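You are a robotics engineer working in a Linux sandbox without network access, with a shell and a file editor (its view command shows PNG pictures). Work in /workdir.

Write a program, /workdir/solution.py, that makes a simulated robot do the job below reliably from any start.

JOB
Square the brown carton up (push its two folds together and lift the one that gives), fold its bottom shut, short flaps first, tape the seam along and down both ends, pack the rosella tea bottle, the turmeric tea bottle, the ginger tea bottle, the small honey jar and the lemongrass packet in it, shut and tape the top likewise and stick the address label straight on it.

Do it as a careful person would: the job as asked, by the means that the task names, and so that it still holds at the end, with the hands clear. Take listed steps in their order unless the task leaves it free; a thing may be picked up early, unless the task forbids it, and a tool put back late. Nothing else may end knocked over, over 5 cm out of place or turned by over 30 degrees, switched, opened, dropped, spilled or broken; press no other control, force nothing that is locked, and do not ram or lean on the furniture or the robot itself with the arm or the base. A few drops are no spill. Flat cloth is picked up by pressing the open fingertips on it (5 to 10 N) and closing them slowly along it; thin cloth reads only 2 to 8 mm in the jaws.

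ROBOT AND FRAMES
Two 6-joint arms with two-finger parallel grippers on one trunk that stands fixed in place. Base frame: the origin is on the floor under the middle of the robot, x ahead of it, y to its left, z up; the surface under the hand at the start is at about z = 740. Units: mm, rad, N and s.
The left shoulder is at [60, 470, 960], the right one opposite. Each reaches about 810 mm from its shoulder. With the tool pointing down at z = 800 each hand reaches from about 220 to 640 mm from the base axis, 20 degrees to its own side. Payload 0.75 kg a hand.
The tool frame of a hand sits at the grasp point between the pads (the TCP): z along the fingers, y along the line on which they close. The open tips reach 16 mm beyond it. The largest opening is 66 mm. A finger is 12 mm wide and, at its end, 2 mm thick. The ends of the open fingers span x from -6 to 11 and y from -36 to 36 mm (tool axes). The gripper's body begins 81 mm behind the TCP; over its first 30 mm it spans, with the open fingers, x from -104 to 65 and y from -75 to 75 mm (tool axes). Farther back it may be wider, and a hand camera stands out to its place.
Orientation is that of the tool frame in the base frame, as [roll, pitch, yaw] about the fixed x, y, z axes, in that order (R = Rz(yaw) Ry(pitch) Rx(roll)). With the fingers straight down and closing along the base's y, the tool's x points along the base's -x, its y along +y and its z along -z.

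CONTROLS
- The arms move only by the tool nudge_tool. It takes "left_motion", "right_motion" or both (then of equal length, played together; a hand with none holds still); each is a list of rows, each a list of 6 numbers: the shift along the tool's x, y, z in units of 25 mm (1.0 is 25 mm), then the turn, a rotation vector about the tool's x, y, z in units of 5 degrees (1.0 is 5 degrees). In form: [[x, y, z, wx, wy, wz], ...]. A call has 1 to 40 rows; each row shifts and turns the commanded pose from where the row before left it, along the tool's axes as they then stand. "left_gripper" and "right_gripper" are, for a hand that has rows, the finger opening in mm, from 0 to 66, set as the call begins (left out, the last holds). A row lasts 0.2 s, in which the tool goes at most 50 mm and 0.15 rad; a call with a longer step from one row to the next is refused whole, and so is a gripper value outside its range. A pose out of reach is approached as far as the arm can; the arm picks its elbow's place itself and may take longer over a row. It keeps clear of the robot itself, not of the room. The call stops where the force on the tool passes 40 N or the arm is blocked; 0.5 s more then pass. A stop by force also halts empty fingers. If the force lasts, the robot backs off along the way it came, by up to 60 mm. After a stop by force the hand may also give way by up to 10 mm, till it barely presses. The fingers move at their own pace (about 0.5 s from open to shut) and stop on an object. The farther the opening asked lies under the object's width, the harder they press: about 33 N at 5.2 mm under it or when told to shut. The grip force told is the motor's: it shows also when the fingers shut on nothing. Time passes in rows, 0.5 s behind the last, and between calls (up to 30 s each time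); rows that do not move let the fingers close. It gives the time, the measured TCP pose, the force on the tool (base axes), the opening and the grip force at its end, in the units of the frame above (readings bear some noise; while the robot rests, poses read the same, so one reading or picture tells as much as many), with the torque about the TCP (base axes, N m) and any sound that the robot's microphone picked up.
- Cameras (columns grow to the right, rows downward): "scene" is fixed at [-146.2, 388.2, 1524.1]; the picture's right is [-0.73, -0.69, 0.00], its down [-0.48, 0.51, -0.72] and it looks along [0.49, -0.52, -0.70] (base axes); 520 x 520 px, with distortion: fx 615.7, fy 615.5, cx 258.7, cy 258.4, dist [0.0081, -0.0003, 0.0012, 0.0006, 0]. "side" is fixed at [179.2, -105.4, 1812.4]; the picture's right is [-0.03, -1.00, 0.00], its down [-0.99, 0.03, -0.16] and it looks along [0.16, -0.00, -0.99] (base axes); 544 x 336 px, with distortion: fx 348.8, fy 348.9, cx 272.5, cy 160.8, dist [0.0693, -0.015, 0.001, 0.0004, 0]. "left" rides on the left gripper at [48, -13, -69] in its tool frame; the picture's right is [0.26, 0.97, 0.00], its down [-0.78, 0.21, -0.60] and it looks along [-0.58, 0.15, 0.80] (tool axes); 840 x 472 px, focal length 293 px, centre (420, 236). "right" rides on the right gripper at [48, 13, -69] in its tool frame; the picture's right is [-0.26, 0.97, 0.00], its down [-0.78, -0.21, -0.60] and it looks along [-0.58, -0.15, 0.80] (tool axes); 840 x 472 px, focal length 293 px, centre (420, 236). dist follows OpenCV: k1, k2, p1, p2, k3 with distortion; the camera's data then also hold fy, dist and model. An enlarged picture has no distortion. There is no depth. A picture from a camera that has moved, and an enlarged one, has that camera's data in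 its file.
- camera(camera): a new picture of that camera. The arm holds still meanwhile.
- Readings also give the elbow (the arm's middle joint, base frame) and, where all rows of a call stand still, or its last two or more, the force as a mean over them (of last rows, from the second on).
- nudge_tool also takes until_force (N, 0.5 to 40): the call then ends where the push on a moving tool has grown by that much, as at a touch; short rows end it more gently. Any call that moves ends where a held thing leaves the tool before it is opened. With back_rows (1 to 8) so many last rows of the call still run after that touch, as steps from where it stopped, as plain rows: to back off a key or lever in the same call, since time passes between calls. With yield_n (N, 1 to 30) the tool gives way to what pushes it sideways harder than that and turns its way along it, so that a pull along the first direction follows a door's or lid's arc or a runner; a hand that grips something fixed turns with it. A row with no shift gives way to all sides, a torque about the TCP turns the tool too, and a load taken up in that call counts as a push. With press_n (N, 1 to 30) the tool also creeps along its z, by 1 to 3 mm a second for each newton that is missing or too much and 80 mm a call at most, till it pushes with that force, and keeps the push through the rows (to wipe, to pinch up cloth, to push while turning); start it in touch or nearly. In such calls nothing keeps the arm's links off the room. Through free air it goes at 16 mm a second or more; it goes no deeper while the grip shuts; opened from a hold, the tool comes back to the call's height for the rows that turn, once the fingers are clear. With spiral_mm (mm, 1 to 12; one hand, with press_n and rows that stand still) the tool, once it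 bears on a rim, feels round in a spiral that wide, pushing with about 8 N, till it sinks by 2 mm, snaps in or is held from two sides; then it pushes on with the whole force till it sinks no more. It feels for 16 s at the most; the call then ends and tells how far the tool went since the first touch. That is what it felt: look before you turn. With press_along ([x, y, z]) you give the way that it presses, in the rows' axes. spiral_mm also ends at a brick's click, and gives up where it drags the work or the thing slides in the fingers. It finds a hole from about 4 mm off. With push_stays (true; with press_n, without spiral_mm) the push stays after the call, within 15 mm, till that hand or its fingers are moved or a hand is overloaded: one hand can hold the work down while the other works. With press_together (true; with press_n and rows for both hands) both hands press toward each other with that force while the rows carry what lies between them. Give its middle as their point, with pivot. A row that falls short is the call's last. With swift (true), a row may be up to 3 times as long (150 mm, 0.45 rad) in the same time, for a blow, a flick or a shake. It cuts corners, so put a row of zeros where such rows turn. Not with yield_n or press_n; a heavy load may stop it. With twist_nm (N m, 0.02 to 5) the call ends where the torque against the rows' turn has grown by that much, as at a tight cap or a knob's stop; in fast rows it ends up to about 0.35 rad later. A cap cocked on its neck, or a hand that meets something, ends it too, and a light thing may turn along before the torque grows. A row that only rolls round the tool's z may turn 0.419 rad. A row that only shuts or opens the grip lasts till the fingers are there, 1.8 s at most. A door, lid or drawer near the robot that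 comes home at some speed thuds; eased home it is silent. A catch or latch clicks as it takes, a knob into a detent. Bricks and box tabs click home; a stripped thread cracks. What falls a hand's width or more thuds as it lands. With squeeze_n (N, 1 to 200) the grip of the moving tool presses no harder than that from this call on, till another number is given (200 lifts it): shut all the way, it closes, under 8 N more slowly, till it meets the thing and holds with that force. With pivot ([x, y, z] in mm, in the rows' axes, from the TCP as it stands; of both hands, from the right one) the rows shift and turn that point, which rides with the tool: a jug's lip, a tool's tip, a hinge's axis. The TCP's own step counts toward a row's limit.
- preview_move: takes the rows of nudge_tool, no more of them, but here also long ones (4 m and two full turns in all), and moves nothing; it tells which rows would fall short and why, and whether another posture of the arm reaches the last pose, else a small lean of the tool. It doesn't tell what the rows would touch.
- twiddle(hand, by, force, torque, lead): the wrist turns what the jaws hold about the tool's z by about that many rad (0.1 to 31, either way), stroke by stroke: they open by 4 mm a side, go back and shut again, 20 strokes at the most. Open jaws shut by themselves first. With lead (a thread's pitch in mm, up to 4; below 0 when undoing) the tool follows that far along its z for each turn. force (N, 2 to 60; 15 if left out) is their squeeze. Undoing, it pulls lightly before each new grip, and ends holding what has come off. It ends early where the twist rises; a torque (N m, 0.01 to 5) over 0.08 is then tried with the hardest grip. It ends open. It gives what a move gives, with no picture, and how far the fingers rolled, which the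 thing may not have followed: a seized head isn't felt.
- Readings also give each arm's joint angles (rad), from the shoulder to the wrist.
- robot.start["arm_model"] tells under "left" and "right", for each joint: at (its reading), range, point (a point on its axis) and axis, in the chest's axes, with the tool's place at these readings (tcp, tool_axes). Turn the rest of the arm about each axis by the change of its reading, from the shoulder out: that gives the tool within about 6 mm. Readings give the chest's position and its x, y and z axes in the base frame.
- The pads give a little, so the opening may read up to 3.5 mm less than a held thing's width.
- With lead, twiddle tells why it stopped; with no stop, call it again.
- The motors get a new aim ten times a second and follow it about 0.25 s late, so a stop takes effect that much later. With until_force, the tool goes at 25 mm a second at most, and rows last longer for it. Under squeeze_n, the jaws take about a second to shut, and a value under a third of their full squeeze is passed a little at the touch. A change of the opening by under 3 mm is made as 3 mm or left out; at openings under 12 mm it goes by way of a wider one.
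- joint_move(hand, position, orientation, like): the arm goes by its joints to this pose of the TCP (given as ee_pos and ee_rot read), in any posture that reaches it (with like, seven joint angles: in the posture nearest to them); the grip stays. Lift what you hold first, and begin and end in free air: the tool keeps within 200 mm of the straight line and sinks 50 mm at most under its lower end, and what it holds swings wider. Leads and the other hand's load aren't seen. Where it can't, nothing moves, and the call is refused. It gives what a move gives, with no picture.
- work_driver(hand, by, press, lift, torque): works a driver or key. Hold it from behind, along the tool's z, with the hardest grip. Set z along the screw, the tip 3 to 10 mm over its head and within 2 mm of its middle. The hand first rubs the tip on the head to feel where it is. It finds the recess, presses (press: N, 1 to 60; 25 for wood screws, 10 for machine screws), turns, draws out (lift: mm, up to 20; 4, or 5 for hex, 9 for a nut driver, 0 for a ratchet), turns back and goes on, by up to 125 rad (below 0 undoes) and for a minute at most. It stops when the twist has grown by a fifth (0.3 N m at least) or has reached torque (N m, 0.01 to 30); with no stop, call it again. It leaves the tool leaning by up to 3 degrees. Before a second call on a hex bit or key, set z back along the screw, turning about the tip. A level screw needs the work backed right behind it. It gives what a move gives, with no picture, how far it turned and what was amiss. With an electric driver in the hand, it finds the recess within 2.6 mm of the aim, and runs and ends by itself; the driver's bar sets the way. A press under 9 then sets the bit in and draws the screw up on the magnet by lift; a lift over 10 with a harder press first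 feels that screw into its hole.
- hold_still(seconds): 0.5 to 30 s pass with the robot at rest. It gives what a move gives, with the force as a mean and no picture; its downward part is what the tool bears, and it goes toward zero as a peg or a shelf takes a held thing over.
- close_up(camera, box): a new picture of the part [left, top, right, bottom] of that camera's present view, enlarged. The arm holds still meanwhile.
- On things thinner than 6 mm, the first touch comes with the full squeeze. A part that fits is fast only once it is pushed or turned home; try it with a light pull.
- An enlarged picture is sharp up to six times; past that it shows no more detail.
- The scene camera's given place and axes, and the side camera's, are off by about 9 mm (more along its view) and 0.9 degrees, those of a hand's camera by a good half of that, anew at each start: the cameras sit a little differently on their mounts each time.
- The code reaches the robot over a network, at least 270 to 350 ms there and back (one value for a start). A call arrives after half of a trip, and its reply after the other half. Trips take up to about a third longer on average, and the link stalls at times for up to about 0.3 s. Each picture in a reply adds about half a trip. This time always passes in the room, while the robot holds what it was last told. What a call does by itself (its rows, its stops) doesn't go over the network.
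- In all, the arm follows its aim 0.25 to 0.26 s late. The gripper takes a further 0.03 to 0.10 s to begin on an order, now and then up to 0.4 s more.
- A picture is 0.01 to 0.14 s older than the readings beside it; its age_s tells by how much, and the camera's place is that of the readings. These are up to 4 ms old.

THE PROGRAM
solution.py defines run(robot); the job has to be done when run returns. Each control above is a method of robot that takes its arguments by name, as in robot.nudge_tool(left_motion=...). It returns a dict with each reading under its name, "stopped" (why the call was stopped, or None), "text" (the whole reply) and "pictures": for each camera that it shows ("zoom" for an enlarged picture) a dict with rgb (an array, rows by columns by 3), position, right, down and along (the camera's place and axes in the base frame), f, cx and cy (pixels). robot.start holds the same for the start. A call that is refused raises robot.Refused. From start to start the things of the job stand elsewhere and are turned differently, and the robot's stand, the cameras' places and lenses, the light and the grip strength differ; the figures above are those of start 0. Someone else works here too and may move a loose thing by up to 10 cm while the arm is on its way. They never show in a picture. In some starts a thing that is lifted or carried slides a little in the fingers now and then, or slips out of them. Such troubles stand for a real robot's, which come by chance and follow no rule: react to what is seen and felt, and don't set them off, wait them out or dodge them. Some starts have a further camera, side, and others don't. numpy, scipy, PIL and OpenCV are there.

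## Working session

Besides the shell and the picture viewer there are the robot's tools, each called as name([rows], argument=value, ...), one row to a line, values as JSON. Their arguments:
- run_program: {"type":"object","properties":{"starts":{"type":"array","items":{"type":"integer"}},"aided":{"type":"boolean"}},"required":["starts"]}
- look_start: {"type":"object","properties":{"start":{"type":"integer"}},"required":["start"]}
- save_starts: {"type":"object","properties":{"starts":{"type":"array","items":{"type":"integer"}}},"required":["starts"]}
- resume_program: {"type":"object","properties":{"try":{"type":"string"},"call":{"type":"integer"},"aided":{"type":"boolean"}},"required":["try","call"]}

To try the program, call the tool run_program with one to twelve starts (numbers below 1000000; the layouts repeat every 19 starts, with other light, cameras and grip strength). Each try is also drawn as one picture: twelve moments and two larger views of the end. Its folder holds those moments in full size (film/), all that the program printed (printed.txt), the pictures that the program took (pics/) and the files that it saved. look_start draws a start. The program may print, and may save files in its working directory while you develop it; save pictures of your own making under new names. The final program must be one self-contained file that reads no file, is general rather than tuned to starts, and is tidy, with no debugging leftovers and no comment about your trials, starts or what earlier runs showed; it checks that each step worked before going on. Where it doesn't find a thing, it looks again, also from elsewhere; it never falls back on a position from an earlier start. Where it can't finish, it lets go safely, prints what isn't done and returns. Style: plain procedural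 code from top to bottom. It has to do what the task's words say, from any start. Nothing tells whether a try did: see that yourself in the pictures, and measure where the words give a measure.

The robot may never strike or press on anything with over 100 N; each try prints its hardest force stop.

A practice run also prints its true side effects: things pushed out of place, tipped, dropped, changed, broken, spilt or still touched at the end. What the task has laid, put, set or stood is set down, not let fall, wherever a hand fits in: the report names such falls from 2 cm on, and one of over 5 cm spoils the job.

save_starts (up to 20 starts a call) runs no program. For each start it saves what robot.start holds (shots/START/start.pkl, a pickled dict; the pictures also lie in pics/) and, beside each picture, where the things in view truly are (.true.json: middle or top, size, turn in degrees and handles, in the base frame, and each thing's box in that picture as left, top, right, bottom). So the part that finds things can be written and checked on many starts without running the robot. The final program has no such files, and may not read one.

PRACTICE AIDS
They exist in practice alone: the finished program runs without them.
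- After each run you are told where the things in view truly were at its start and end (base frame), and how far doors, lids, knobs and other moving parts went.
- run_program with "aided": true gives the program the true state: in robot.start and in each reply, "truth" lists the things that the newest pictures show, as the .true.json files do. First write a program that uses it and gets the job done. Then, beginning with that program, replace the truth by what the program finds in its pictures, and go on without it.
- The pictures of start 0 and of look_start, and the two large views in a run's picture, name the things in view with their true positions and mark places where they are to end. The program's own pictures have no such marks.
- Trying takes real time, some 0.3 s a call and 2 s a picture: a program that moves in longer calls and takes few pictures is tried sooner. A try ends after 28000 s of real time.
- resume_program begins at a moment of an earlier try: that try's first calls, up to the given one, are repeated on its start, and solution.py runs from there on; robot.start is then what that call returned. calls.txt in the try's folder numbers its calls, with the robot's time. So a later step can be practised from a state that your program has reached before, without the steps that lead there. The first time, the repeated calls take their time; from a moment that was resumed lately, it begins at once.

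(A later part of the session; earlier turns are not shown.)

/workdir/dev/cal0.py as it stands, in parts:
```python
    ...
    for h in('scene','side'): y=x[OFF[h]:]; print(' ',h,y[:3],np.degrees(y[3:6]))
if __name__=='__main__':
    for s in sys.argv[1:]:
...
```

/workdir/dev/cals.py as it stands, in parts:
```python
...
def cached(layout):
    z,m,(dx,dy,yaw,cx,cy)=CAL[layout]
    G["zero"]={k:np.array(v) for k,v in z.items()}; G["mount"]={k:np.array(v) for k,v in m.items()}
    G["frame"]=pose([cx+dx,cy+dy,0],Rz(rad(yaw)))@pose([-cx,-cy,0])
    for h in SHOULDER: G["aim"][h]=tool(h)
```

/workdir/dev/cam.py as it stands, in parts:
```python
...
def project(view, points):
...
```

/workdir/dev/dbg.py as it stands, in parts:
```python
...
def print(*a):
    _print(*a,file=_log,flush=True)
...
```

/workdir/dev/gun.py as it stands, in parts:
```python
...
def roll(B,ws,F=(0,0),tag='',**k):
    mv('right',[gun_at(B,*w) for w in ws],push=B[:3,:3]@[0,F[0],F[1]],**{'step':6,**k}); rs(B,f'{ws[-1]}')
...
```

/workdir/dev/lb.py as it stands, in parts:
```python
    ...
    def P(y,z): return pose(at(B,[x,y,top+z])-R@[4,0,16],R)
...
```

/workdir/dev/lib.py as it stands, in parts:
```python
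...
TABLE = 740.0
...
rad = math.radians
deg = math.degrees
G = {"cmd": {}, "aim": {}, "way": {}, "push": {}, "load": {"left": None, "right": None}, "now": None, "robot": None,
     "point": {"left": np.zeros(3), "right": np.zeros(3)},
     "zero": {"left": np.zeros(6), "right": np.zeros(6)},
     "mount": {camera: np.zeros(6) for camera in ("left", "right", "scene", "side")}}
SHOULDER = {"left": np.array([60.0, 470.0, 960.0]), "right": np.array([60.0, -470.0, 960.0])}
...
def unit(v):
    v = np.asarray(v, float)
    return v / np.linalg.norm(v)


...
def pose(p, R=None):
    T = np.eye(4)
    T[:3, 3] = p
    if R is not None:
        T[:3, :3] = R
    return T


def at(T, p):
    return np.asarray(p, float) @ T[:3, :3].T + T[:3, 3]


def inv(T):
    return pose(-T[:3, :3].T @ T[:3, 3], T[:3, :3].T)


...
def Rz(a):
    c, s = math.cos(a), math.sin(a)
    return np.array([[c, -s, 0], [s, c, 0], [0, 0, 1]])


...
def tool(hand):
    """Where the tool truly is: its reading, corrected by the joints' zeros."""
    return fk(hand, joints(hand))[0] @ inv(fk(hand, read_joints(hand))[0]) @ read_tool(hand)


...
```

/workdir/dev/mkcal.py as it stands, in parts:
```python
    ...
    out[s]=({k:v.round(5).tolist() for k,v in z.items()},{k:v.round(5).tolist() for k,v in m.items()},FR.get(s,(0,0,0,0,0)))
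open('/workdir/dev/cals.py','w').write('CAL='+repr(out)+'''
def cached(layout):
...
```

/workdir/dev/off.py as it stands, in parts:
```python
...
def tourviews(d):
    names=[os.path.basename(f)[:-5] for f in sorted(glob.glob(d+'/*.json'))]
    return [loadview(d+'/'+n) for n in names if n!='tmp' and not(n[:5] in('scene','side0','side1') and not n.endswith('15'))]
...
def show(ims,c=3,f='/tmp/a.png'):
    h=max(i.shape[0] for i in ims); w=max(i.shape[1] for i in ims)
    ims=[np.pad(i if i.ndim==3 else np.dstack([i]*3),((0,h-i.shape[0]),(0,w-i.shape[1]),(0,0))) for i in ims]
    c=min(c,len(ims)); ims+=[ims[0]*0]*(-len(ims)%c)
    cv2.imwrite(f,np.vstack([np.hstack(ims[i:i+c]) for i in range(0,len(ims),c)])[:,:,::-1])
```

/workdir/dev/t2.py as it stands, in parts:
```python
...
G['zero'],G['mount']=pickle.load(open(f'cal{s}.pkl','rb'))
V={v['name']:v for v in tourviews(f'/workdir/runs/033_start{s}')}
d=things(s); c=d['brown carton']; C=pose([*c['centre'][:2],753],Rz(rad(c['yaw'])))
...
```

View /tmp/a.png

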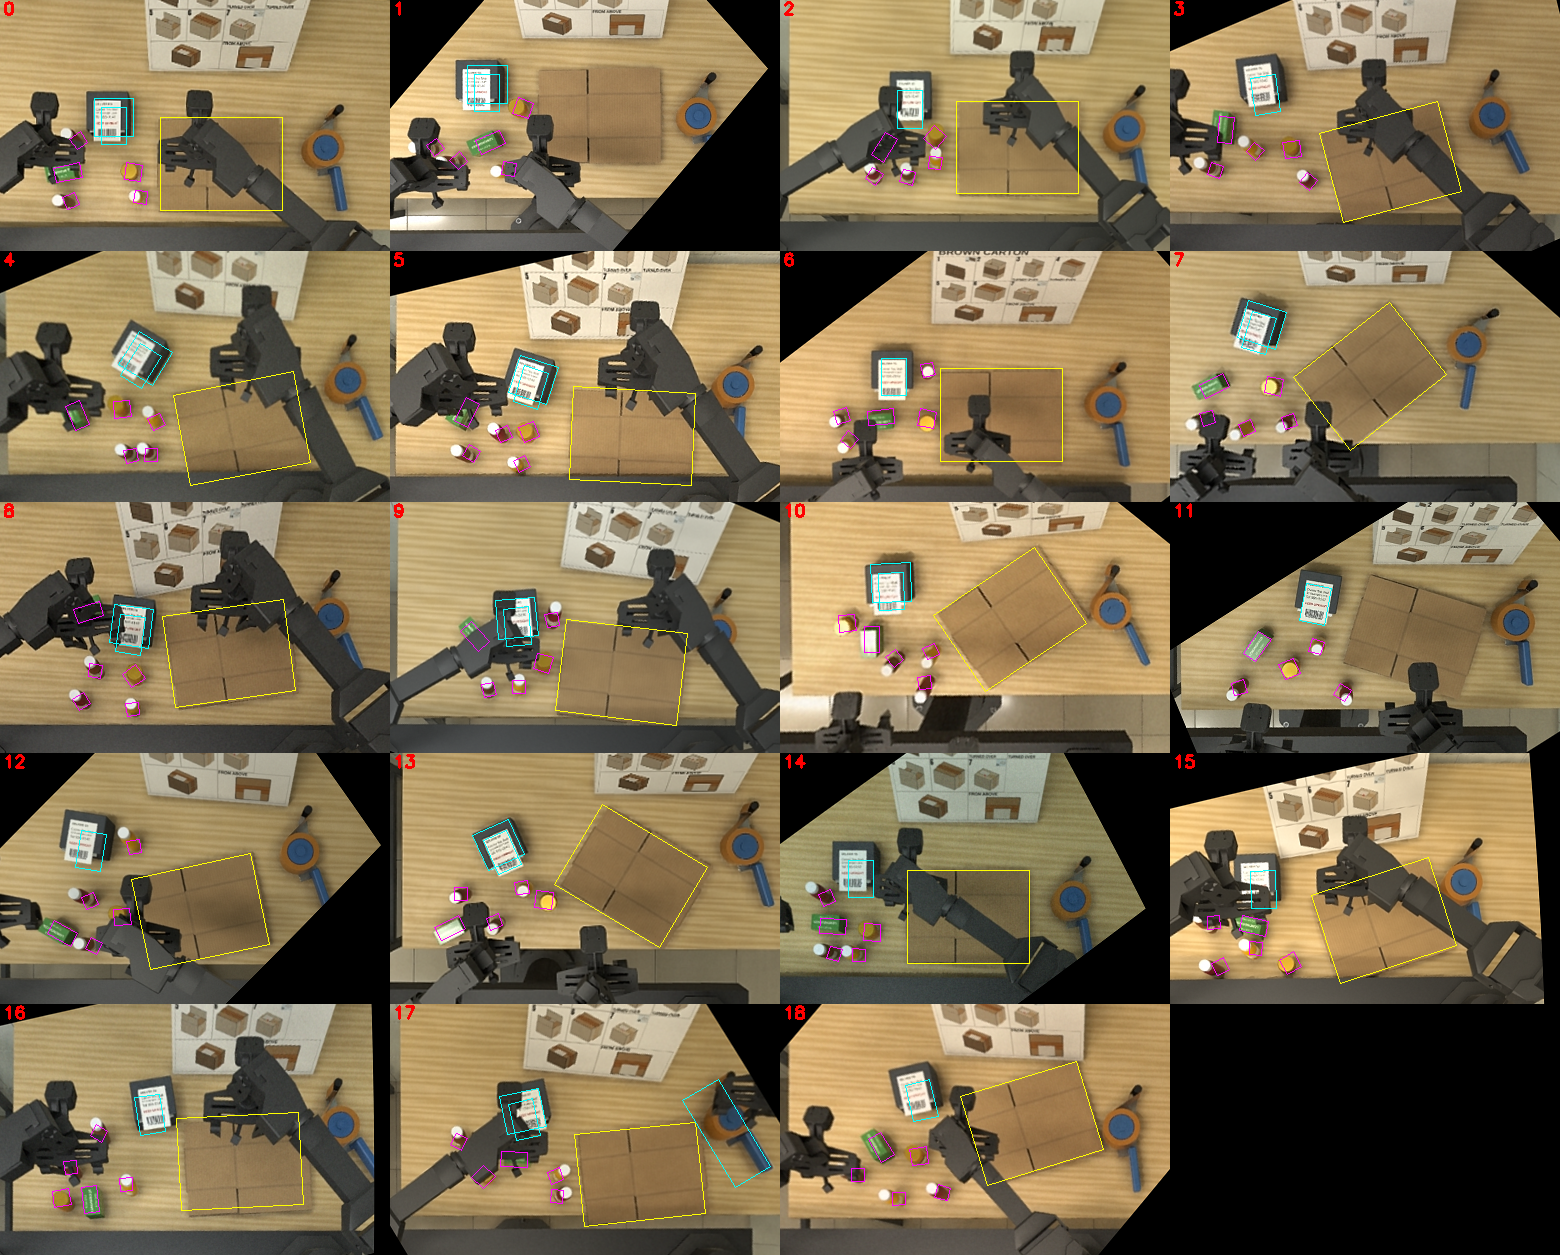

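```bash
cd /workdir; df -h /workdir | tail -1; du -sh runs; ls runs/064_start14/pics | head -8; ls runs/064_start14/pics | wc -l; cat runs/064_start14/pics/$(ls runs/064_start14/pics | grep json | head -1) | head -c 900; echo; tail -3 runs/033_start14/calls.txt | cut -c1-200; cat runs/033_start14/log.txt | head -30 | cut -c1-170; cat dev/tour.py
```

```text
/dev/vda        252G  2.8G   79G   4% /
997M	runs
290_zoom.json
290_zoom.png
291_side.json
291_side.png
297_side.json
297_side.png
298_zoom.json
298_zoom.png
20
{"position": [152.8, -148.2, 1810.2], "right": [0.5859, -0.8104, 0.0], "down": [-0.7879, -0.5696, -0.2342], "along": [0.1898, 0.1372, -0.9722], "f": 1488.0, "cx": 447.5, "cy": 415.3, "age_s": 0.048}
74 131.2 s camera
75 131.7 s camera
76 137.9 s nudge_tool
0 t=4 |l [ 331  251 1002] e=[0.3 0.5 0.1] F=[ 1 -2  3] g=66 |r [ 331 -250 1003] e=[-0.2  0.8  0.6] F=[5 5 1] g=66
1 t=9 |l [ 227   98 1147] e=[ 0.1  0.6 -0.3] F=[-5 11 -7] g=66 |r [ 275 -139 1178] e=[-0.9 -0.1 -1.8] F=[-3 -7 -7] g=66
2 t=16 |l [371 441 972] e=[0.4 0.7 0.2] F=[1 1 4] g=66 |r [ 384  -86 1050] e=[ 0.5 -0.4 -0.7] F=[ 3  8 -1] g=66
3 t=25 |l [ 328  106 1263] e=[-0.7 -0.2  0.7] F=[ 0  2 -5] g=66 |r [ 323 -110  955] e=[-0.9  0.5  0. ] F=[-2 -7 -1] g=66
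4 t=34 |l [377 209 969] e=[-0.9 -2.1  1.5] F=[ 2 -6 -4] g=66 |r [ 424 -473  985] e=[ 0.9 -1.6 -1.5] F=[-8  3 -1] g=66
5 t=40 |l [432 136 965] e=[-0.6 -0.2 -0.9] F=[-10  11  -4] g=66 |r [ 305 -523  996] e=[-0.9  0.1 -1.7] F=[ 4 -2  2] g=66
6 t=48 |l [388  74 925] e=[ 0.3 -0.6  1.9] F=[ 5 -7 -2] g=66 |r [ 316 -418 1174] e=[-0.5  0.1 -0.4] F=[-2  0 -4] g=66
7 t=53 |l [278 252 954] e=[ 0.8  1.1 -0.4] F=[ 5 -4 -1] g=66 |r [ 372  -94 1257] e=[-1.5  1.  -1.3] F=[-3 -8 -6] g=66
8 t=58 |l [337 464 951] e=[-2.5 -2.3 -2.4] F=[-1 -2  0] g=66 |r [ 372 -136 1192] e=[-2.1  2.5  0.4] F=[-3 -8 -4] g=66
9 t=70 |l [302 453 953] e=[-0.7  0.3 -0.7] F=[-5 -4  1] g=66 |r [ 276 -452  952] e=[-1.2  0.1 -1.1] F=[ 4 -3 -2] g=66
10 t=75 |l [461 404 950] e=[-3.8  0.3 -1.9] F=[-6 -2  1] g=66 |r [ 321 -435  978] e=[-1.2  0.2 -1.3] F=[ 0 -2  3] g=66
11 t=79 |l [ 276  183 1060] e=[-0.2 -1.7 -1.2] F=[ 6 -1 -1] g=66 |r [ 286 -436 1105] e=[-0.2  0.4 -0.7] F=[ 0 -1 -4] g=66
12 t=86 |l [259  41 943] e=[-0.4  0.4 -0.9] F=[-4  6  0] g=66 |r [431 -68 943] e=[-1.9 -0.4  0.1] F=[-4 -5  2] g=66
13 t=90 |l [ 259  225 1141] e=[-1.8 -1.2 -2.2] F=[ 3 -4  4] g=66 |r [ 314 -176 1146] e=[-0.1  0.5 -1.6] F=[4 2 1] g=66
14 t=97 |l [340  43 934] e=[-0.7  0.6  0.1] F=[-4  6  1] g=66 |r [ 312 -494  927] e=[ 0.7  0.8 -0.3] F=[1 0 2] g=66
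15 t=106 |l [ 264  396 1028] e=[-0.2  1.3 -0.9] F=[6 2 0] g=66 |r [ 251 -252 1015] e=[0.1 0.8 0.2] F=[ 1  0 -3] g=66
16 t=117 |l [387 451 920] e=[1.3 0.4 0.3] F=[1 2 3] g=66 |r [ 404 -156  931] e=[-0.   1.1  0.9] F=[-2 -3  2] g=66
17 t=126 |l [ 294   99 1217] e=[-2.1 -1.3 -1.9] F=[-2  7 -6] g=66 |r [ 306 -231 1211] e=[-0.3  0.8  1.1] F=[ 1  2 -1] g=66
18 t=131 |l [ 438  110 1140] e=[ 1.5  1.8 -1.7] F=[-14   6  -6] g=66 |r [ 426 -251 1287] e=[-0.5  0.4 -2.2] F=[-10  -1  -6] g=66
19 t=138 |l [ 331  251 1003] e=[-0.3  0.1  1.3] F=[ 7 -6  2] g=66 |r [ 330 -250 1002] e=[-1.2  1.4 -0.1] F=[6 4 2] g=66
from lib import *
import pickle
np.set_printoptions(precision=2,suppress=True,linewidth=200)
rng=np.random.default_rng(2)
def mount(h):
    s=1 if h=='left' else -1
    return pose([48,-13*s,-69],np.column_stack([[0.26*s,0.97,0],[-0.78,0.21*s,-0.6],[-0.58,0.15*s,0.8]]))
def safe(h,q):
    s=1 if h=='left' else -1
    T,e,w=fk(h,q); P=at(T,[[0,0,16],[-104,0,-81],[65,0,-81],[0,75,-81],[0,-75,-81],[0,0,-200]])
    return P[:,2].min()>905 and (s*P[:,1]).min()>25 and P[:,0].max()<540 and P[:,0].min()>170 and T[2,2]<-0.1 and np.linalg.norm(w-SHOULDER[h])<590 and (s*P[:,1]).max()<640 and P[:,2].max()<1400
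def good(h,q):
    C=fk(h,q)[0]@mount(h); d=np.array([480,-100 if h=='right' else -20,770])-C[:3,3]
    return unit(d)@C[:3,2]>math.cos(rad(30)) and np.linalg.norm(d)<620
def J(h,q,cam=True):
    def f(x):
        T=fk(h,q+x[:6]+x[6:12]*q)[0]
        if cam: T=pose(x[18:21],Rot.from_rotvec(x[21:24]).as_matrix())@pose([-480,0,-770])@T@pose(x[12:15],Rot.from_rotvec(x[15:18]).as_matrix())@mount(h)
        return T
    T0=f(np.zeros(24)); M=[f(1e-5*e) for e in np.eye(24)]
    return np.array([np.r_[m[:3,3]-T0[:3,3],Rot.from_matrix(m[:3,:3]@T0[:3,:3].T).as_rotvec()] for m in M]).T/1e-5
prior=np.r_[rad(1.5)*np.ones(3),rad(3)*np.ones(3),rad(1.5)*np.ones(6),5*np.ones(3),rad(.6)*np.ones(3),10*np.ones(3),rad(1)*np.ones(3)]
W=1/np.r_[1.5*np.ones(3),rad(.25)*np.ones(3)]
out={}
for h,s in(('left',1),('right',-1)):
    cand=[]
    while len(cand)<500:
        q=rng.uniform([-0.8,-1.0,0.4,-2.0,0.3,-2.7],[1.4,1.0,2.7,2.0,2.05,2.7])
        if good(h,q) and safe(h,q): cand.append(q)
    work=[]
    while len(work)<150:
        q=ik(h,pose(rng.uniform([250,-200 if s>0 else -450,760],[450,300 if s>0 else 50,1000]),down(rad(-s*rng.uniform(0,100)),rad(rng.uniform(0,65)))))
        if q is not None and (q>LIMITS[:,0]).all() and (q<LIMITS[:,1]).all(): work.append(J(h,q,False)[:3])
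    A=sum(j.T@j for j in work)/len(work); Js=[W[:,None]*J(h,q) for q in cand]; Hs=[j.T@j for j in Js]
    H=np.diag(1/prior**2); pick=[]
    for k in range(18):
        i=min((i for i in range(len(cand)) if i not in pick),key=lambda i:np.trace(np.linalg.solve(H+Hs[i],A))); pick.append(i); H=H+Hs[i]
        if k in(3,7,11,17): print(h,k+1,'rms mm',np.sqrt(np.trace(np.linalg.solve(H,A))))
    Q=[cand[i] for i in pick]
    ok=lambda a,b: all(safe(h,a+(b-a)*t) for t in np.linspace(0,1,12))
    home=ik(h,pose([330,250*s,1000],down(rad(-30*s))))
    Q=[home]+Q; n=len(Q); Dm=np.array([[np.abs(a-b).max()+(0 if ok(a,b) else 20) for b in Q] for a in Q])
    order=list(range(n))+[0]; cost=lambda o:sum(Dm[a,b] for a,b in zip(o,o[1:]))
    for _ in range(60000):
        i,j=sorted(rng.integers(1,n,2)); o=order[:i]+order[i:j+1][::-1]+order[j+1:]
        if cost(o)<cost(order)+rng.exponential(0.3)*(_<50000): order=o
    print(h,'cost',cost(order)); out[h]=np.array([Q[i] for i in order]).round(2); print(out[h].T)
pickle.dump(out,open('tour.pkl','wb'))
```

```bash
cd /workdir/dev; cat > see.py <<'E'


def tint(view):
    """Log brightness and two log colour ratios of each pixel, less those of the table's wood."""
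    c = np.log(view["rgb"].astype(np.float32) + 4)
    return np.dstack([c[..., 1], c[..., 1] - c[..., 0], c[..., 2] - c[..., 1]]) - G["wood"].get(view["camera"], 0)


def sampled(view, image, points):
    """The image's values at a 2-D array of points; NaN outside of it."""
    uv = project(view, points).astype(np.float32)
    return cv2.remap(image, uv[..., 0], uv[..., 1], cv2.INTER_LINEAR, borderValue=(math.nan,) * 3)


def grid(xs, ys, z, mm):
    x, y = np.meshgrid(np.arange(*xs, mm), np.arange(*ys, mm), indexing="ij")
    return np.dstack([x, y, np.full(x.shape, float(z))])


def learn_wood(views):
    points, found = grid((280, 700), (-500, 330), TABLE, 10), {}
    for view in views:
        c = sampled(view, tint(view), points)
        found.setdefault(view["camera"], []).append(c[c[..., 0] > 4.3])
    G["wood"] = {camera: np.median(np.vstack(c), 0) for camera, c in found.items()}


def ramp(value, none, full):
    return np.clip((value - none) / (full - none), 0, 1)


COLOURS = {
    "wood": lambda l, a, b: ramp(np.hypot(a + 0.02, b), 0.16, 0.08) * ramp(l, -0.8, -0.6),
    "shade": lambda l, a, b: ramp(l, 0.1, -0.7),
    "white": lambda l, a, b: ramp(l, -0.1, 0.15) * ramp(b, 0.12, 0.22) * ramp(a, 0.36, 0.28),
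    "gold": lambda l, a, b: ramp(b, -0.15, -0.4) * ramp(a, -0.4, -0.25) * ramp(a, 0.25, 0.15),
    "green": lambda l, a, b: ramp(a - 0.5 * np.maximum(b, 0), 0.1, 0.25) * ramp(b, 0.4, 0.3),
    "blue": lambda l, a, b: ramp(b, 0.42, 0.55) * ramp(a, 0.25, 0.35),
}


def is_robot(c):
    return (c[..., 0] < -0.55) & (np.hypot(c[..., 1] - 0.15, c[..., 2] - 0.35) < 0.25)


def chart(views, colour, points):
    """How much the points of a level plane show that colour, over all views in which no arm hides them."""
    total, weights = 0, 1e-4
    for view in views:
        c = sampled(view, tint(view), points)
        ray = view["T"][:3, 3] - points
        weight = np.isfinite(c[..., 0]) * np.where(is_robot(c), 0.1, 1) * ray[..., 2] ** 2 / (ray ** 2).sum(-1)
        total, weights = total + weight * COLOURS[colour](*np.nan_to_num(c).transpose(2, 0, 1)), weights + weight
    return (total / weights).astype(np.float32)


def beyond(u, v, centre, half, radius=0):
    """How far points lie outside of a rectangle with rounded corners; below 0 inside."""
    du, dv = np.abs(u - centre[0]) - half[0], np.abs(v - centre[1]) - half[1]
    return np.hypot(np.maximum(du, 0), np.maximum(dv, 0)) + np.minimum(np.maximum(du, dv), 0) - radius


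def places(values, points, shapes, yaws=(0,), number=1):
    """The best places (score, frame) for shapes that are high in a chart and low round it."""
    mm = points[1, 0, 0] - points[0, 0, 0]
    n = int(max(math.hypot(*np.abs(c) + h) + r + 12 for c, h, r in shapes) / mm)
    x, y = np.mgrid[-n:n + 1, -n:n + 1] * mm
    scores = []
    for yaw in yaws:
        u, v = x * math.cos(yaw) + y * math.sin(yaw), y * math.cos(yaw) - x * math.sin(yaw)
        kernel = 0
        for shape in shapes:
            d = beyond(u, v, *shape)
            inner, outer = (d < 0) & (d > -25), (d > 2) & (d < 12)
            kernel = kernel + (inner / inner.sum() - outer / outer.sum()) / len(shapes)
        scores.append(cv2.filter2D(values, -1, kernel, borderType=cv2.BORDER_CONSTANT))
    score, turn, found = np.max(scores, 0), np.argmax(scores, 0), []
    for _ in range(number):
        i = np.unravel_index(score.argmax(), score.shape)
        found.append((float(score[i]), pose([*points[i][:2], TABLE], Rz(yaws[turn[i]]))))
        score[np.linalg.norm(points - points[i], axis=-1) < 32] = 0
    return found


def block(xs, ys, zs):
    return np.array([[x, y, z] for x in xs for y in ys for z in zs], float)


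def drum(centre, radius, zs):
    a = np.arange(24) * math.pi / 12
    return np.vstack([np.c_[centre[0] + radius * np.cos(a), centre[1] + radius * np.sin(a), np.full(24, z)] for z in zs])


def nudged(T, x):
    """The frame shifted along its x and y and turned about its z (degrees)."""
    return T @ pose([x[0], x[1], 0], Rz(rad(x[2]) if len(x) > 2 else 0))


def hidden(eye, points, panels):
    """Which points lie behind one of the panels (rectangles given by their corners)."""
    out = np.zeros(len(points), bool)
    for a, b, c, _ in panels:
        normal = unit(np.cross(b - a, c - a))
        t = ((a - eye) @ normal) / ((points - eye) @ normal + 1e-9)
        hit = eye + t[:, None] * (points - eye) - a
        u, v = hit @ (b - a) / ((b - a) @ (b - a)), hit @ (c - a) / ((c - a) @ (c - a))
        out |= (t > 0) & ((1 - t) * np.linalg.norm(points - eye, axis=1) > 8) & (np.abs(u - 0.5) < 0.52) & (np.abs(v - 0.5) < 0.52)
    return out


def profiles(view, model, x, reach, panels, dark):
    """Edge strength across the outlines of a model's convex parts, and how its numbers shift them (mm)."""
    parts, first, spots = model(x), 0, []
    for part in parts:
        hull = cv2.convexHull(project(view, part).astype(np.float32), returnPoints=False)[:, 0]
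        for a, b in zip(hull, np.roll(hull, -1)):
            n = math.ceil(np.linalg.norm(part[a] - part[b]) / 8)
            spots += [(first + a, first + b, (k + 0.5) / n) for k in range(n)]
        first += len(part)
    a, b, t = np.array(spots).T
    ends = [(c[a.astype(int)], c[b.astype(int)]) for c in (np.vstack(model(x + d)) for d in [0, *np.eye(len(x)) * 0.1])]
    P, *moved = [A + (B - A) * t[:, None] for A, B in ends]
    eye, along = view["T"][:3, 3], ends[0][1] - ends[0][0]
    along /= np.linalg.norm(along, axis=1, keepdims=True)
    across = np.cross(along, P - eye)
    across /= np.linalg.norm(across, axis=1, keepdims=True)
    lines = P[:, None] + across[:, None] * np.arange(-reach - 2, reach + 2.1, 0.5)[:, None]
    image = tint(view)
    if not dark:
        image[cv2.dilate(is_robot(image).astype(np.uint8), np.ones((5, 5), np.uint8)) > 0] = math.nan
    c = np.mean([sampled(view, image, lines + along[:, None] * s) for s in np.linspace(-3, 3, 7)], 0)
    c = cv2.GaussianBlur(c, (5, 1), 1)
    strength = np.linalg.norm(c[:, 6:-2] - c[:, 2:-6], axis=-1)
    seen = np.isfinite(strength[:, 2 * reach]) & ~hidden(eye, P, panels)
    shifts = np.array([((M - P) * across).sum(1) / 0.1 for M in moved]).T
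    return np.nan_to_num(strength / (strength + 0.12))[seen], shifts[seen]


def fit(views, model, spans, panels=None, dark=False):
    """The numbers, within their spans, that lay a model's outlines on the views' edges, and how well (0 to 1)."""
    x, spans, score = np.zeros(len(spans)), np.array(spans, float), 0
    steps = np.stack(np.meshgrid(*[np.linspace(-1, 1, (41, 21, 13, 7, 5)[len(x) - 1])] * len(x)), -1).reshape(-1, len(x))
    for share in (1, 0.4, 0.15, 0.06):
        reach = int(4 + 2.5 * share * spans.max())
        found = [profiles(view, model, x, reach, panels(x) if panels else [], dark) for view in views]
        strength, shifts = np.vstack([f[0] for f in found]), np.vstack([f[1] for f in found])
        if len(strength) < 10:
            return x, 0
        blur = max(0.3, share * np.abs(shifts * spans).mean(0).max() * (steps[1] - steps[0]).max())
        index = np.clip(np.rint(2 * (shifts @ (steps * spans * share).T + reach)).astype(int), 0, 4 * reach)
        scores = np.take_along_axis(cv2.GaussianBlur(strength, (6 * int(blur) + 3, 1), blur), index, 1).mean(0)
        x, score = x + steps[scores.argmax()] * spans * share, scores.max()
    return x, score


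def refined(views, T, parts, spans, **options):
    x, score = fit(views, lambda x: [at(nudged(T, x), part) for part in parts], spans, **options)
    return nudged(T, x), score
E
cat > /tmp/t1.py <<'E'
exec(open('/workdir/dev/off.py').read()); exec(open('/workdir/dev/cals.py').read().replace('    for h in SHOULDER: G["aim"][h]=tool(h)',''))
ims=[]
for s in (19,10):
    cached(s%19); G['wood']={}; vs=tourviews(f'/workdir/runs/033_start{s}'); learn_wood(vs); print(G['wood'],len(vs))
    for col,z in (('wood',740),('shade',751),('white',845),('gold',798),('green',798),('blue',790)):
        t=time.time(); c=chart(vs,col,grid((150,800),(-750,480),z,2.5)); print(col,time.time()-t)
        ims.append((c[::-1,::-1]*255).astype(np.uint8))
show(ims,3)
E
python3 /tmp/t1.py
```

```text
{'left': array([ 5.06, -0.13, -0.3 ], dtype=float32), 'right': array([ 5.  , -0.12, -0.31], dtype=float32), 'scene': array([ 5.  , -0.15, -0.33], dtype=float32), 'side': array([ 5.06, -0.15, -0.31], dtype=float32)} 46
wood 0.6801135540008545
shade 0.6470310688018799
white 0.6532337665557861
gold 0.6462476253509521
green 0.6761763095855713
blue 0.6491549015045166
{'left': array([ 5.13, -0.2 , -0.41], dtype=float32), 'right': array([ 5.09, -0.18, -0.42], dtype=float32), 'scene': array([ 5.3 , -0.17, -0.38], dtype=float32), 'side': array([ 5.14, -0.19, -0.39], dtype=float32)} 46
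wood 0.5602083206176758
shade 0.5132226943969727
white 0.5316064357757568
gold 0.5440633296966553
green 0.5314395427703857
blue 0.5343503952026367
```

View /tmp/a.png

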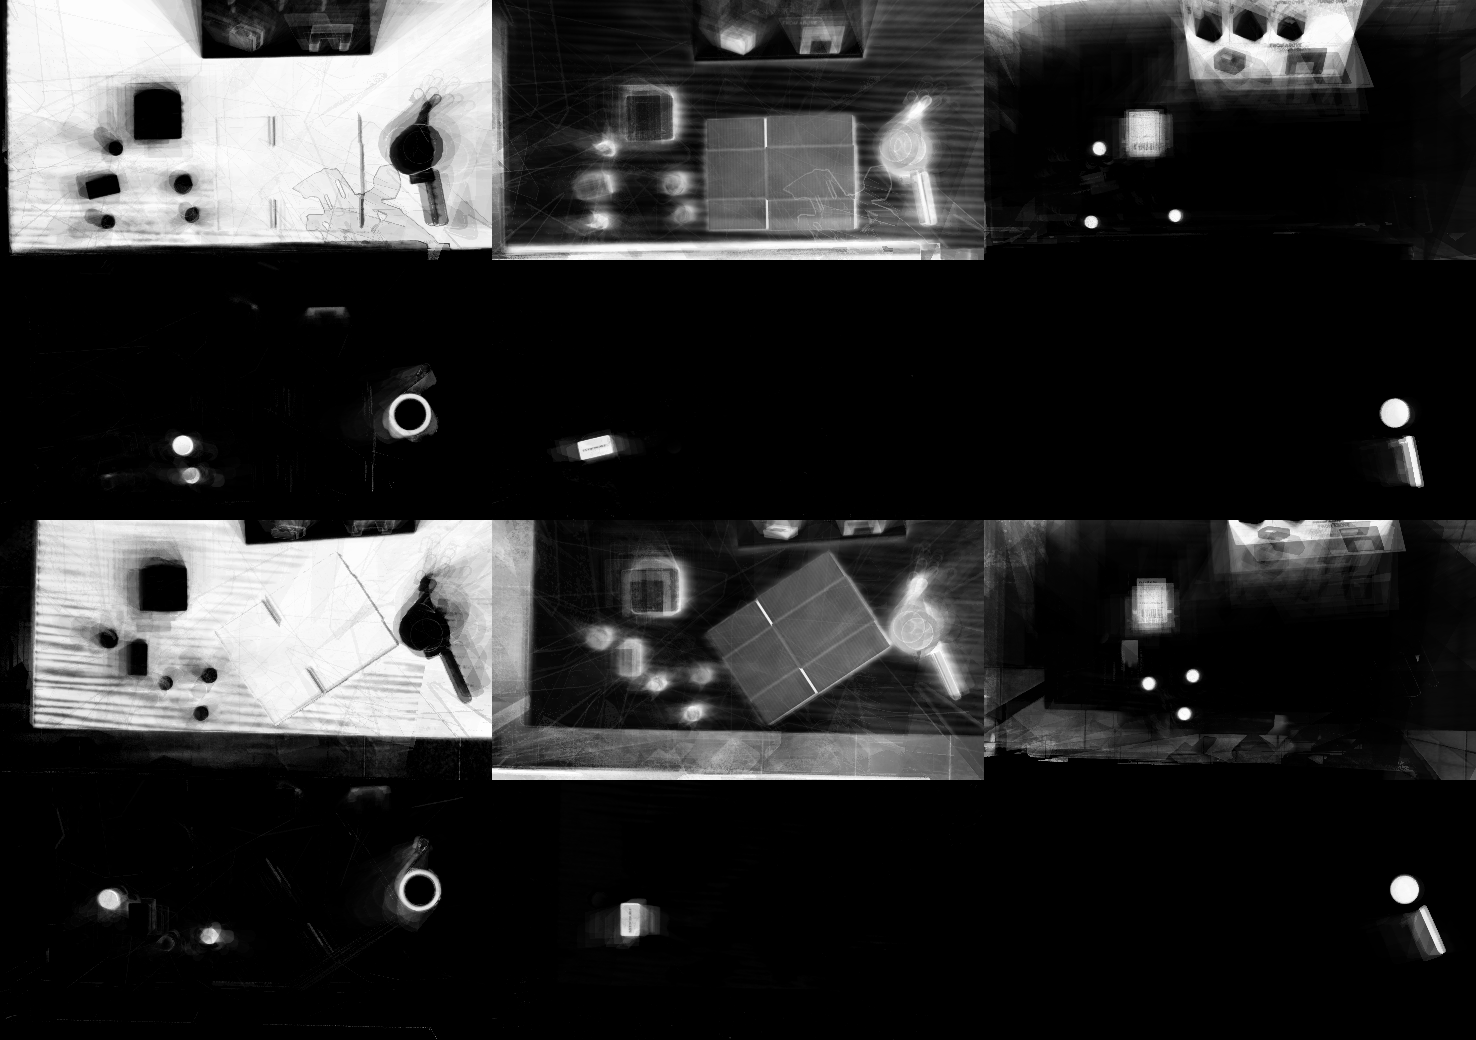

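```bash
cd /workdir/dev; cat > /tmp/t2.py <<'E'
exec(open('/workdir/dev/off.py').read()); exec(open('/workdir/dev/cals.py').read().replace('    for h in SHOULDER: G["aim"][h]=tool(h)',''))
def near(vs,P,n=8):
    def res(v):
        u=project(v,P); H,W=v['rgb'].shape[:2]; d=at(inv(v['T']),P)[2]
        return v['K'][0,0]/d if d>50 and 30<u[0]<W-30 and 30<u[1]<H-30 else 0
    return [v for v in sorted(vs,key=res,reverse=True)[:n] if res(v)>0]
def crop(v,P,r,parts=(),size=300):
    u=project(v,P); k=v['K'][0,0]*r/at(inv(v['T']),P)[2]; s=size/2/k
    M=np.array([[s,0,size/2-s*u[0]],[0,s,size/2-s*u[1]]]); im=cv2.warpAffine(v['rgb'],M,(size,size),flags=cv2.INTER_CUBIC)
    for p in parts:
        h=cv2.convexHull(((project(v,p)-u)*s+size/2).astype(np.float32)); cv2.polylines(im,[np.rint(h*8).astype(int)],True,(255,0,255),1,cv2.LINE_AA,3)
    return im
if __name__=='__main__':
  ims=[]
  for s in (14,):
    cached(s%19); G['wood']={}; vs=tourviews(f'/workdir/runs/033_start{s}'); learn_wood(vs)
    R=((150,800),(-750,480))
    p=grid(*R,845,2.5); caps=places(chart(vs,'white',p),p,[((0,0),(0,0),14)],number=5); print([(round(a,2),T[:2,3]) for a,T in caps])
    p=grid(*R,798,2.5); jar=places(chart(vs,'gold',p),p,[((0,0),(0,0),24)],number=3); print([(round(a,2),T[:2,3]) for a,T in jar])
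    pk=places(chart(vs,'green',p),p,[((0,0),(40,22),0)],np.radians(np.arange(0,180,5)),2); print([(round(a,2),T[:2,3]) for a,T in pk])
    p=grid(*R,790,2.5); gun=places(chart(vs,'blue',p),p,[((36,8.5),(0,0),36),((-88,-17),(64,11),0)],np.radians(np.arange(0,360,3)),2); print([(round(a,2),T[:2,3],deg(math.atan2(T[1,0],T[0,0]))) for a,T in gun])
    for T,parts,r,h in ((caps[0][1],[drum((0,0),14.3,(97,111))],70,60),(jar[0][1],[drum((0,0),24.5,(52,64))],50,32),(pk[0][1],[block((-40,40),(-22.5,22.5),(0,60))],60,30),
        (gun[0][1],[drum((36,8.5),54,(5,53)),drum((36,8.5),36,(57,58)),drum((141.5,-50.5),12,(2,56)),block((-153,-24),(-28,-6),(15,43))],170,29)):
        n=near(vs,at(T,[0,0,h]),10); t=time.time(); T2,sc=refined(n,T,parts,(5,5) if len(parts[0])>8 and len(parts)==1 else (5,5,4)); print((inv(T)@T2)[:2,3],sc,time.time()-t)
        ims+=[crop(v,at(T,[0,0,h]),r,[at(T2,p) for p in parts]) for v in n[:5]]
  show(ims,5)
E
python3 /tmp/t2.py
```

```text
[(0.8, array([250., 180.])), (0.79, array([255., 255.])), (0.76, array([425., 280.])), (0.48, array([785., 465.])), (0.48, array([ 162.5, -737.5]))]
[(0.73, array([320. , 137.5])), (0.47, array([252.5, 177.5])), (0.23, array([ 377.5, -410. ]))]
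[(0.72, array([337.5, 257.5])), (0.48, array([335., 225.]))]
[(0.64, array([ 380., -470.]), 9.0), (0.46, array([ 450. , -447.5]), 180.0)]
[ 0.31 -2.5 ] 0.74502695 0.3396131992340088
[-0.43  2.72] 0.6712902 0.3454759120941162
[-0.37  0.05] 0.7220257 0.3698914051055908
[-1.37 -0.16] 0.6454616 0.46636009216308594
```

View /tmp/a.png

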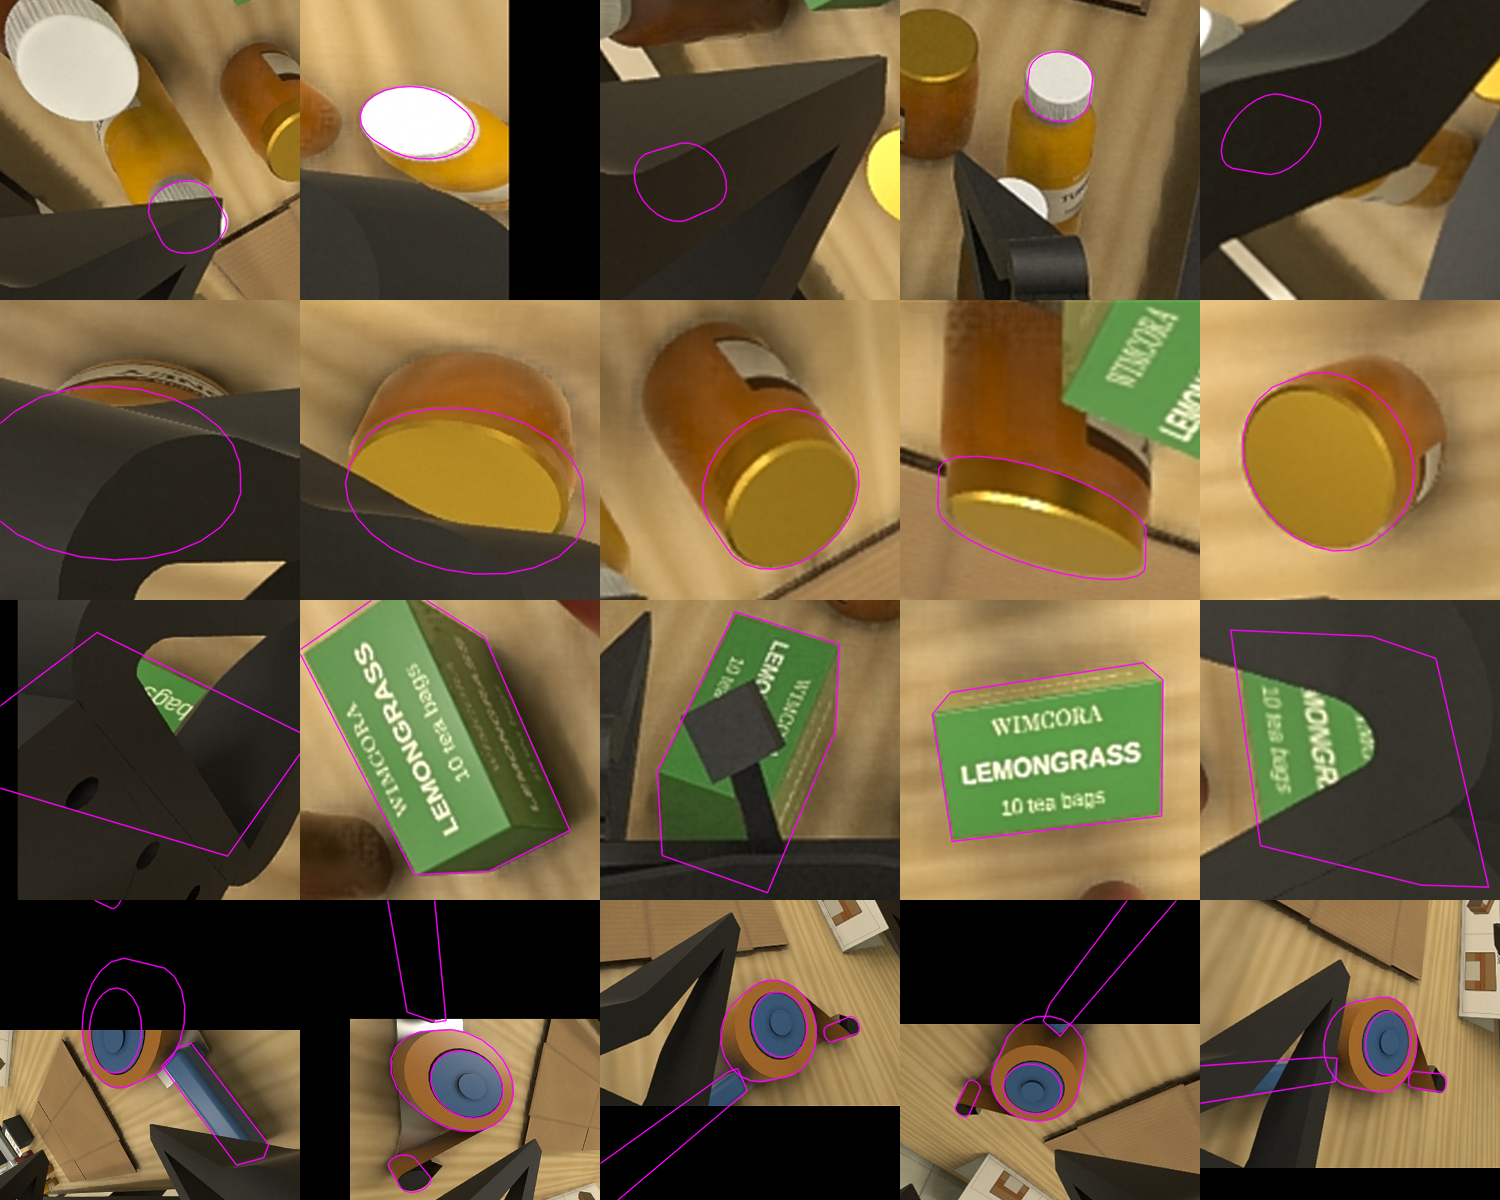

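```bash
cd /workdir/dev; cat > /tmp/t3.py <<'E'
exec(open('/tmp/t2.py').read().split("if __name__")[0])
for s in (19,14,10,5):
    cached(s%19); G['wood']={}; vs=tourviews(f'/workdir/runs/033_start{s}'); learn_wood(vs)
    R=((150,800),(-750,480))
    p=grid(*R,845,2.5); T=places(chart(vs,'white',p),p,[((0,0),(0,0),14)])[0][1]; n=near(vs,at(T,[0,0,100]),20)
    print(s,'cap',fit(n,lambda x:[at(nudged(T,x[:2]),drum((0,0),14.3+x[2],(97+x[3],111+x[4])))],(4,4,2,3,3)))
    p=grid(*R,798,2.5); T=places(chart(vs,'gold',p),p,[((0,0),(0,0),24)])[0][1]; n=near(vs,at(T,[0,0,60]),20)
    print(s,'lid',fit(n,lambda x:[at(nudged(T,x[:2]),drum((0,0),23.5+x[2],(54+x[3],64+x[4])))],(4,4,2,3,3)))
    p=grid(*R,790,2.5); T=places(chart(vs,'blue',p),p,[((36,8.5),(0,0),36),((-88,-17),(64,11),0)],np.radians(np.arange(0,360,3)))[0][1]; n=near(vs,at(T,[0,0,60]),14)
    print(s,'hub',fit(n,lambda x:[at(nudged(T,x[:2]),drum((36,8.5),36+x[2],(57+x[3],57.5+x[3])))],(5,5,3,4)))
    print(s,'roll',fit(n,lambda x:[at(nudged(T,x[:2]),drum((36,8.5),54+x[2],(5+x[4],53+x[3])))],(5,5,3,4,4)))
    p=grid(*R,750,2.5); sc,T=places(chart(vs,'shade',p),p,[((75,0),(185,140),0),((40,103),(2,36),1),((40,-103),(2,36),1)],np.radians(np.arange(-180,180,2)))[0]; print(s,'flat',sc,T[:2,3],deg(math.atan2(T[1,0],T[0,0])))
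    p=grid(*R,815,2.5); sc,T=places(chart(vs,'white',p),p,[((0,0),(57,38),0)],np.radians(np.arange(-80,80,2)))[0]; print(s,'label',sc,T[:2,3],deg(math.atan2(T[1,0],T[0,0])))
    n=near(vs,at(T,[0,0,75]),14); print(s,'label',fit(n,lambda x:[at(nudged(T,x[:3]),block((-57,57),(-38,38),(75+x[3],)))],(5,5,3,3),dark=True))
    if s==19:
        ims=[crop(v,at(T,[10,0,50]),110,[at(T,block((-57,57),(-38,38),(75,))),at(T,block((-33,85),(-60,60),(0,75)))],380) for v in n[:12]]
        show(ims,4)
E
python3 /tmp/t3.py
```

```text
19 cap (array([-0.18, -0.96,  0.52, -2.96,  0.49]), np.float32(0.7626015))
19 lid (array([ 0.54,  1.02, -0.36, -0.7 , -0.24]), np.float32(0.7215813))
19 hub (array([-1.42, -2.72,  0.72, -0.24]), np.float32(0.5975918))
19 roll (array([-2.35,  1.5 ,  0.22,  1.94,  3.94]), np.float32(0.5719997))
19 flat 0.33589258790016174 [ 192.5 -410. ] -180.0
19 label 0.8620167970657349 [475.  85.] 2.0
19 label (array([-0.8 , -1.32, -0.9 ,  1.23]), np.float32(0.6656135))
14 cap (array([ 0.68, -2.24,  1.03, -3.02, -0.65]), np.float32(0.77599037))
14 lid (array([ 0.  ,  0.42, -0.48,  4.05, -1.09]), np.float32(0.7444253))
14 hub (array([ 4.2 ,  1.52, -0.76, -4.53]), np.float32(0.22348951))
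14 roll (array([-1.48,  1.15, -0.15,  0.76, -0.04]), np.float32(0.66160387))
14 flat 0.36226946115493774 [ 192.5 -552.5] -180.0
14 label 0.8853147029876709 [482.5 175. ] 0.0
14 label (array([-0.72, -1.62,  0.3 , -0.32]), np.float32(0.67743814))
10 cap (array([ 1.5 , -1.76,  0.91, -1.36, -1.23]), np.float32(0.7430807))
10 lid (array([ 0.24,  1.08, -1.49, -1.03,  0.6 ]), np.float32(0.7029376))
10 hub (array([ 0.  ,  7.75, -1.37, -2.29]), np.float32(0.48675957))
10 roll (array([-0.85, -1.73, -0.38,  0.74, -0.12]), np.float32(0.6192554))
10 flat 0.3598116934299469 [ 192.5 -405. ] -180.0
10 label 0.8636925220489502 [595.  70.] 2.0
10 label (array([-1.72,  0.5 , -0.94,  0.49]), np.float32(0.69668126))
5 cap (array([ 0.12, -1.68,  0.84, -1.09, -1.59]), np.float32(0.74132967))
5 lid (array([ 0.36, -0.3 , -0.69, -3.23, -1.44]), np.float32(0.71718967))
5 hub (array([-1.47,  6.05, -0.46, -3.84]), np.float32(0.5083617))
5 roll (array([-1.38,  2.35, -0.4 ,  0.24, -0.54]), np.float32(0.5442248))
5 flat 0.3386716842651367 [ 192.5 -525. ] -180.0
5 label 0.824781596660614 [440.   -7.5] -18.0
5 label (array([-0.77,  0.55,  0.47, -0.67]), np.float32(0.6565776))
```

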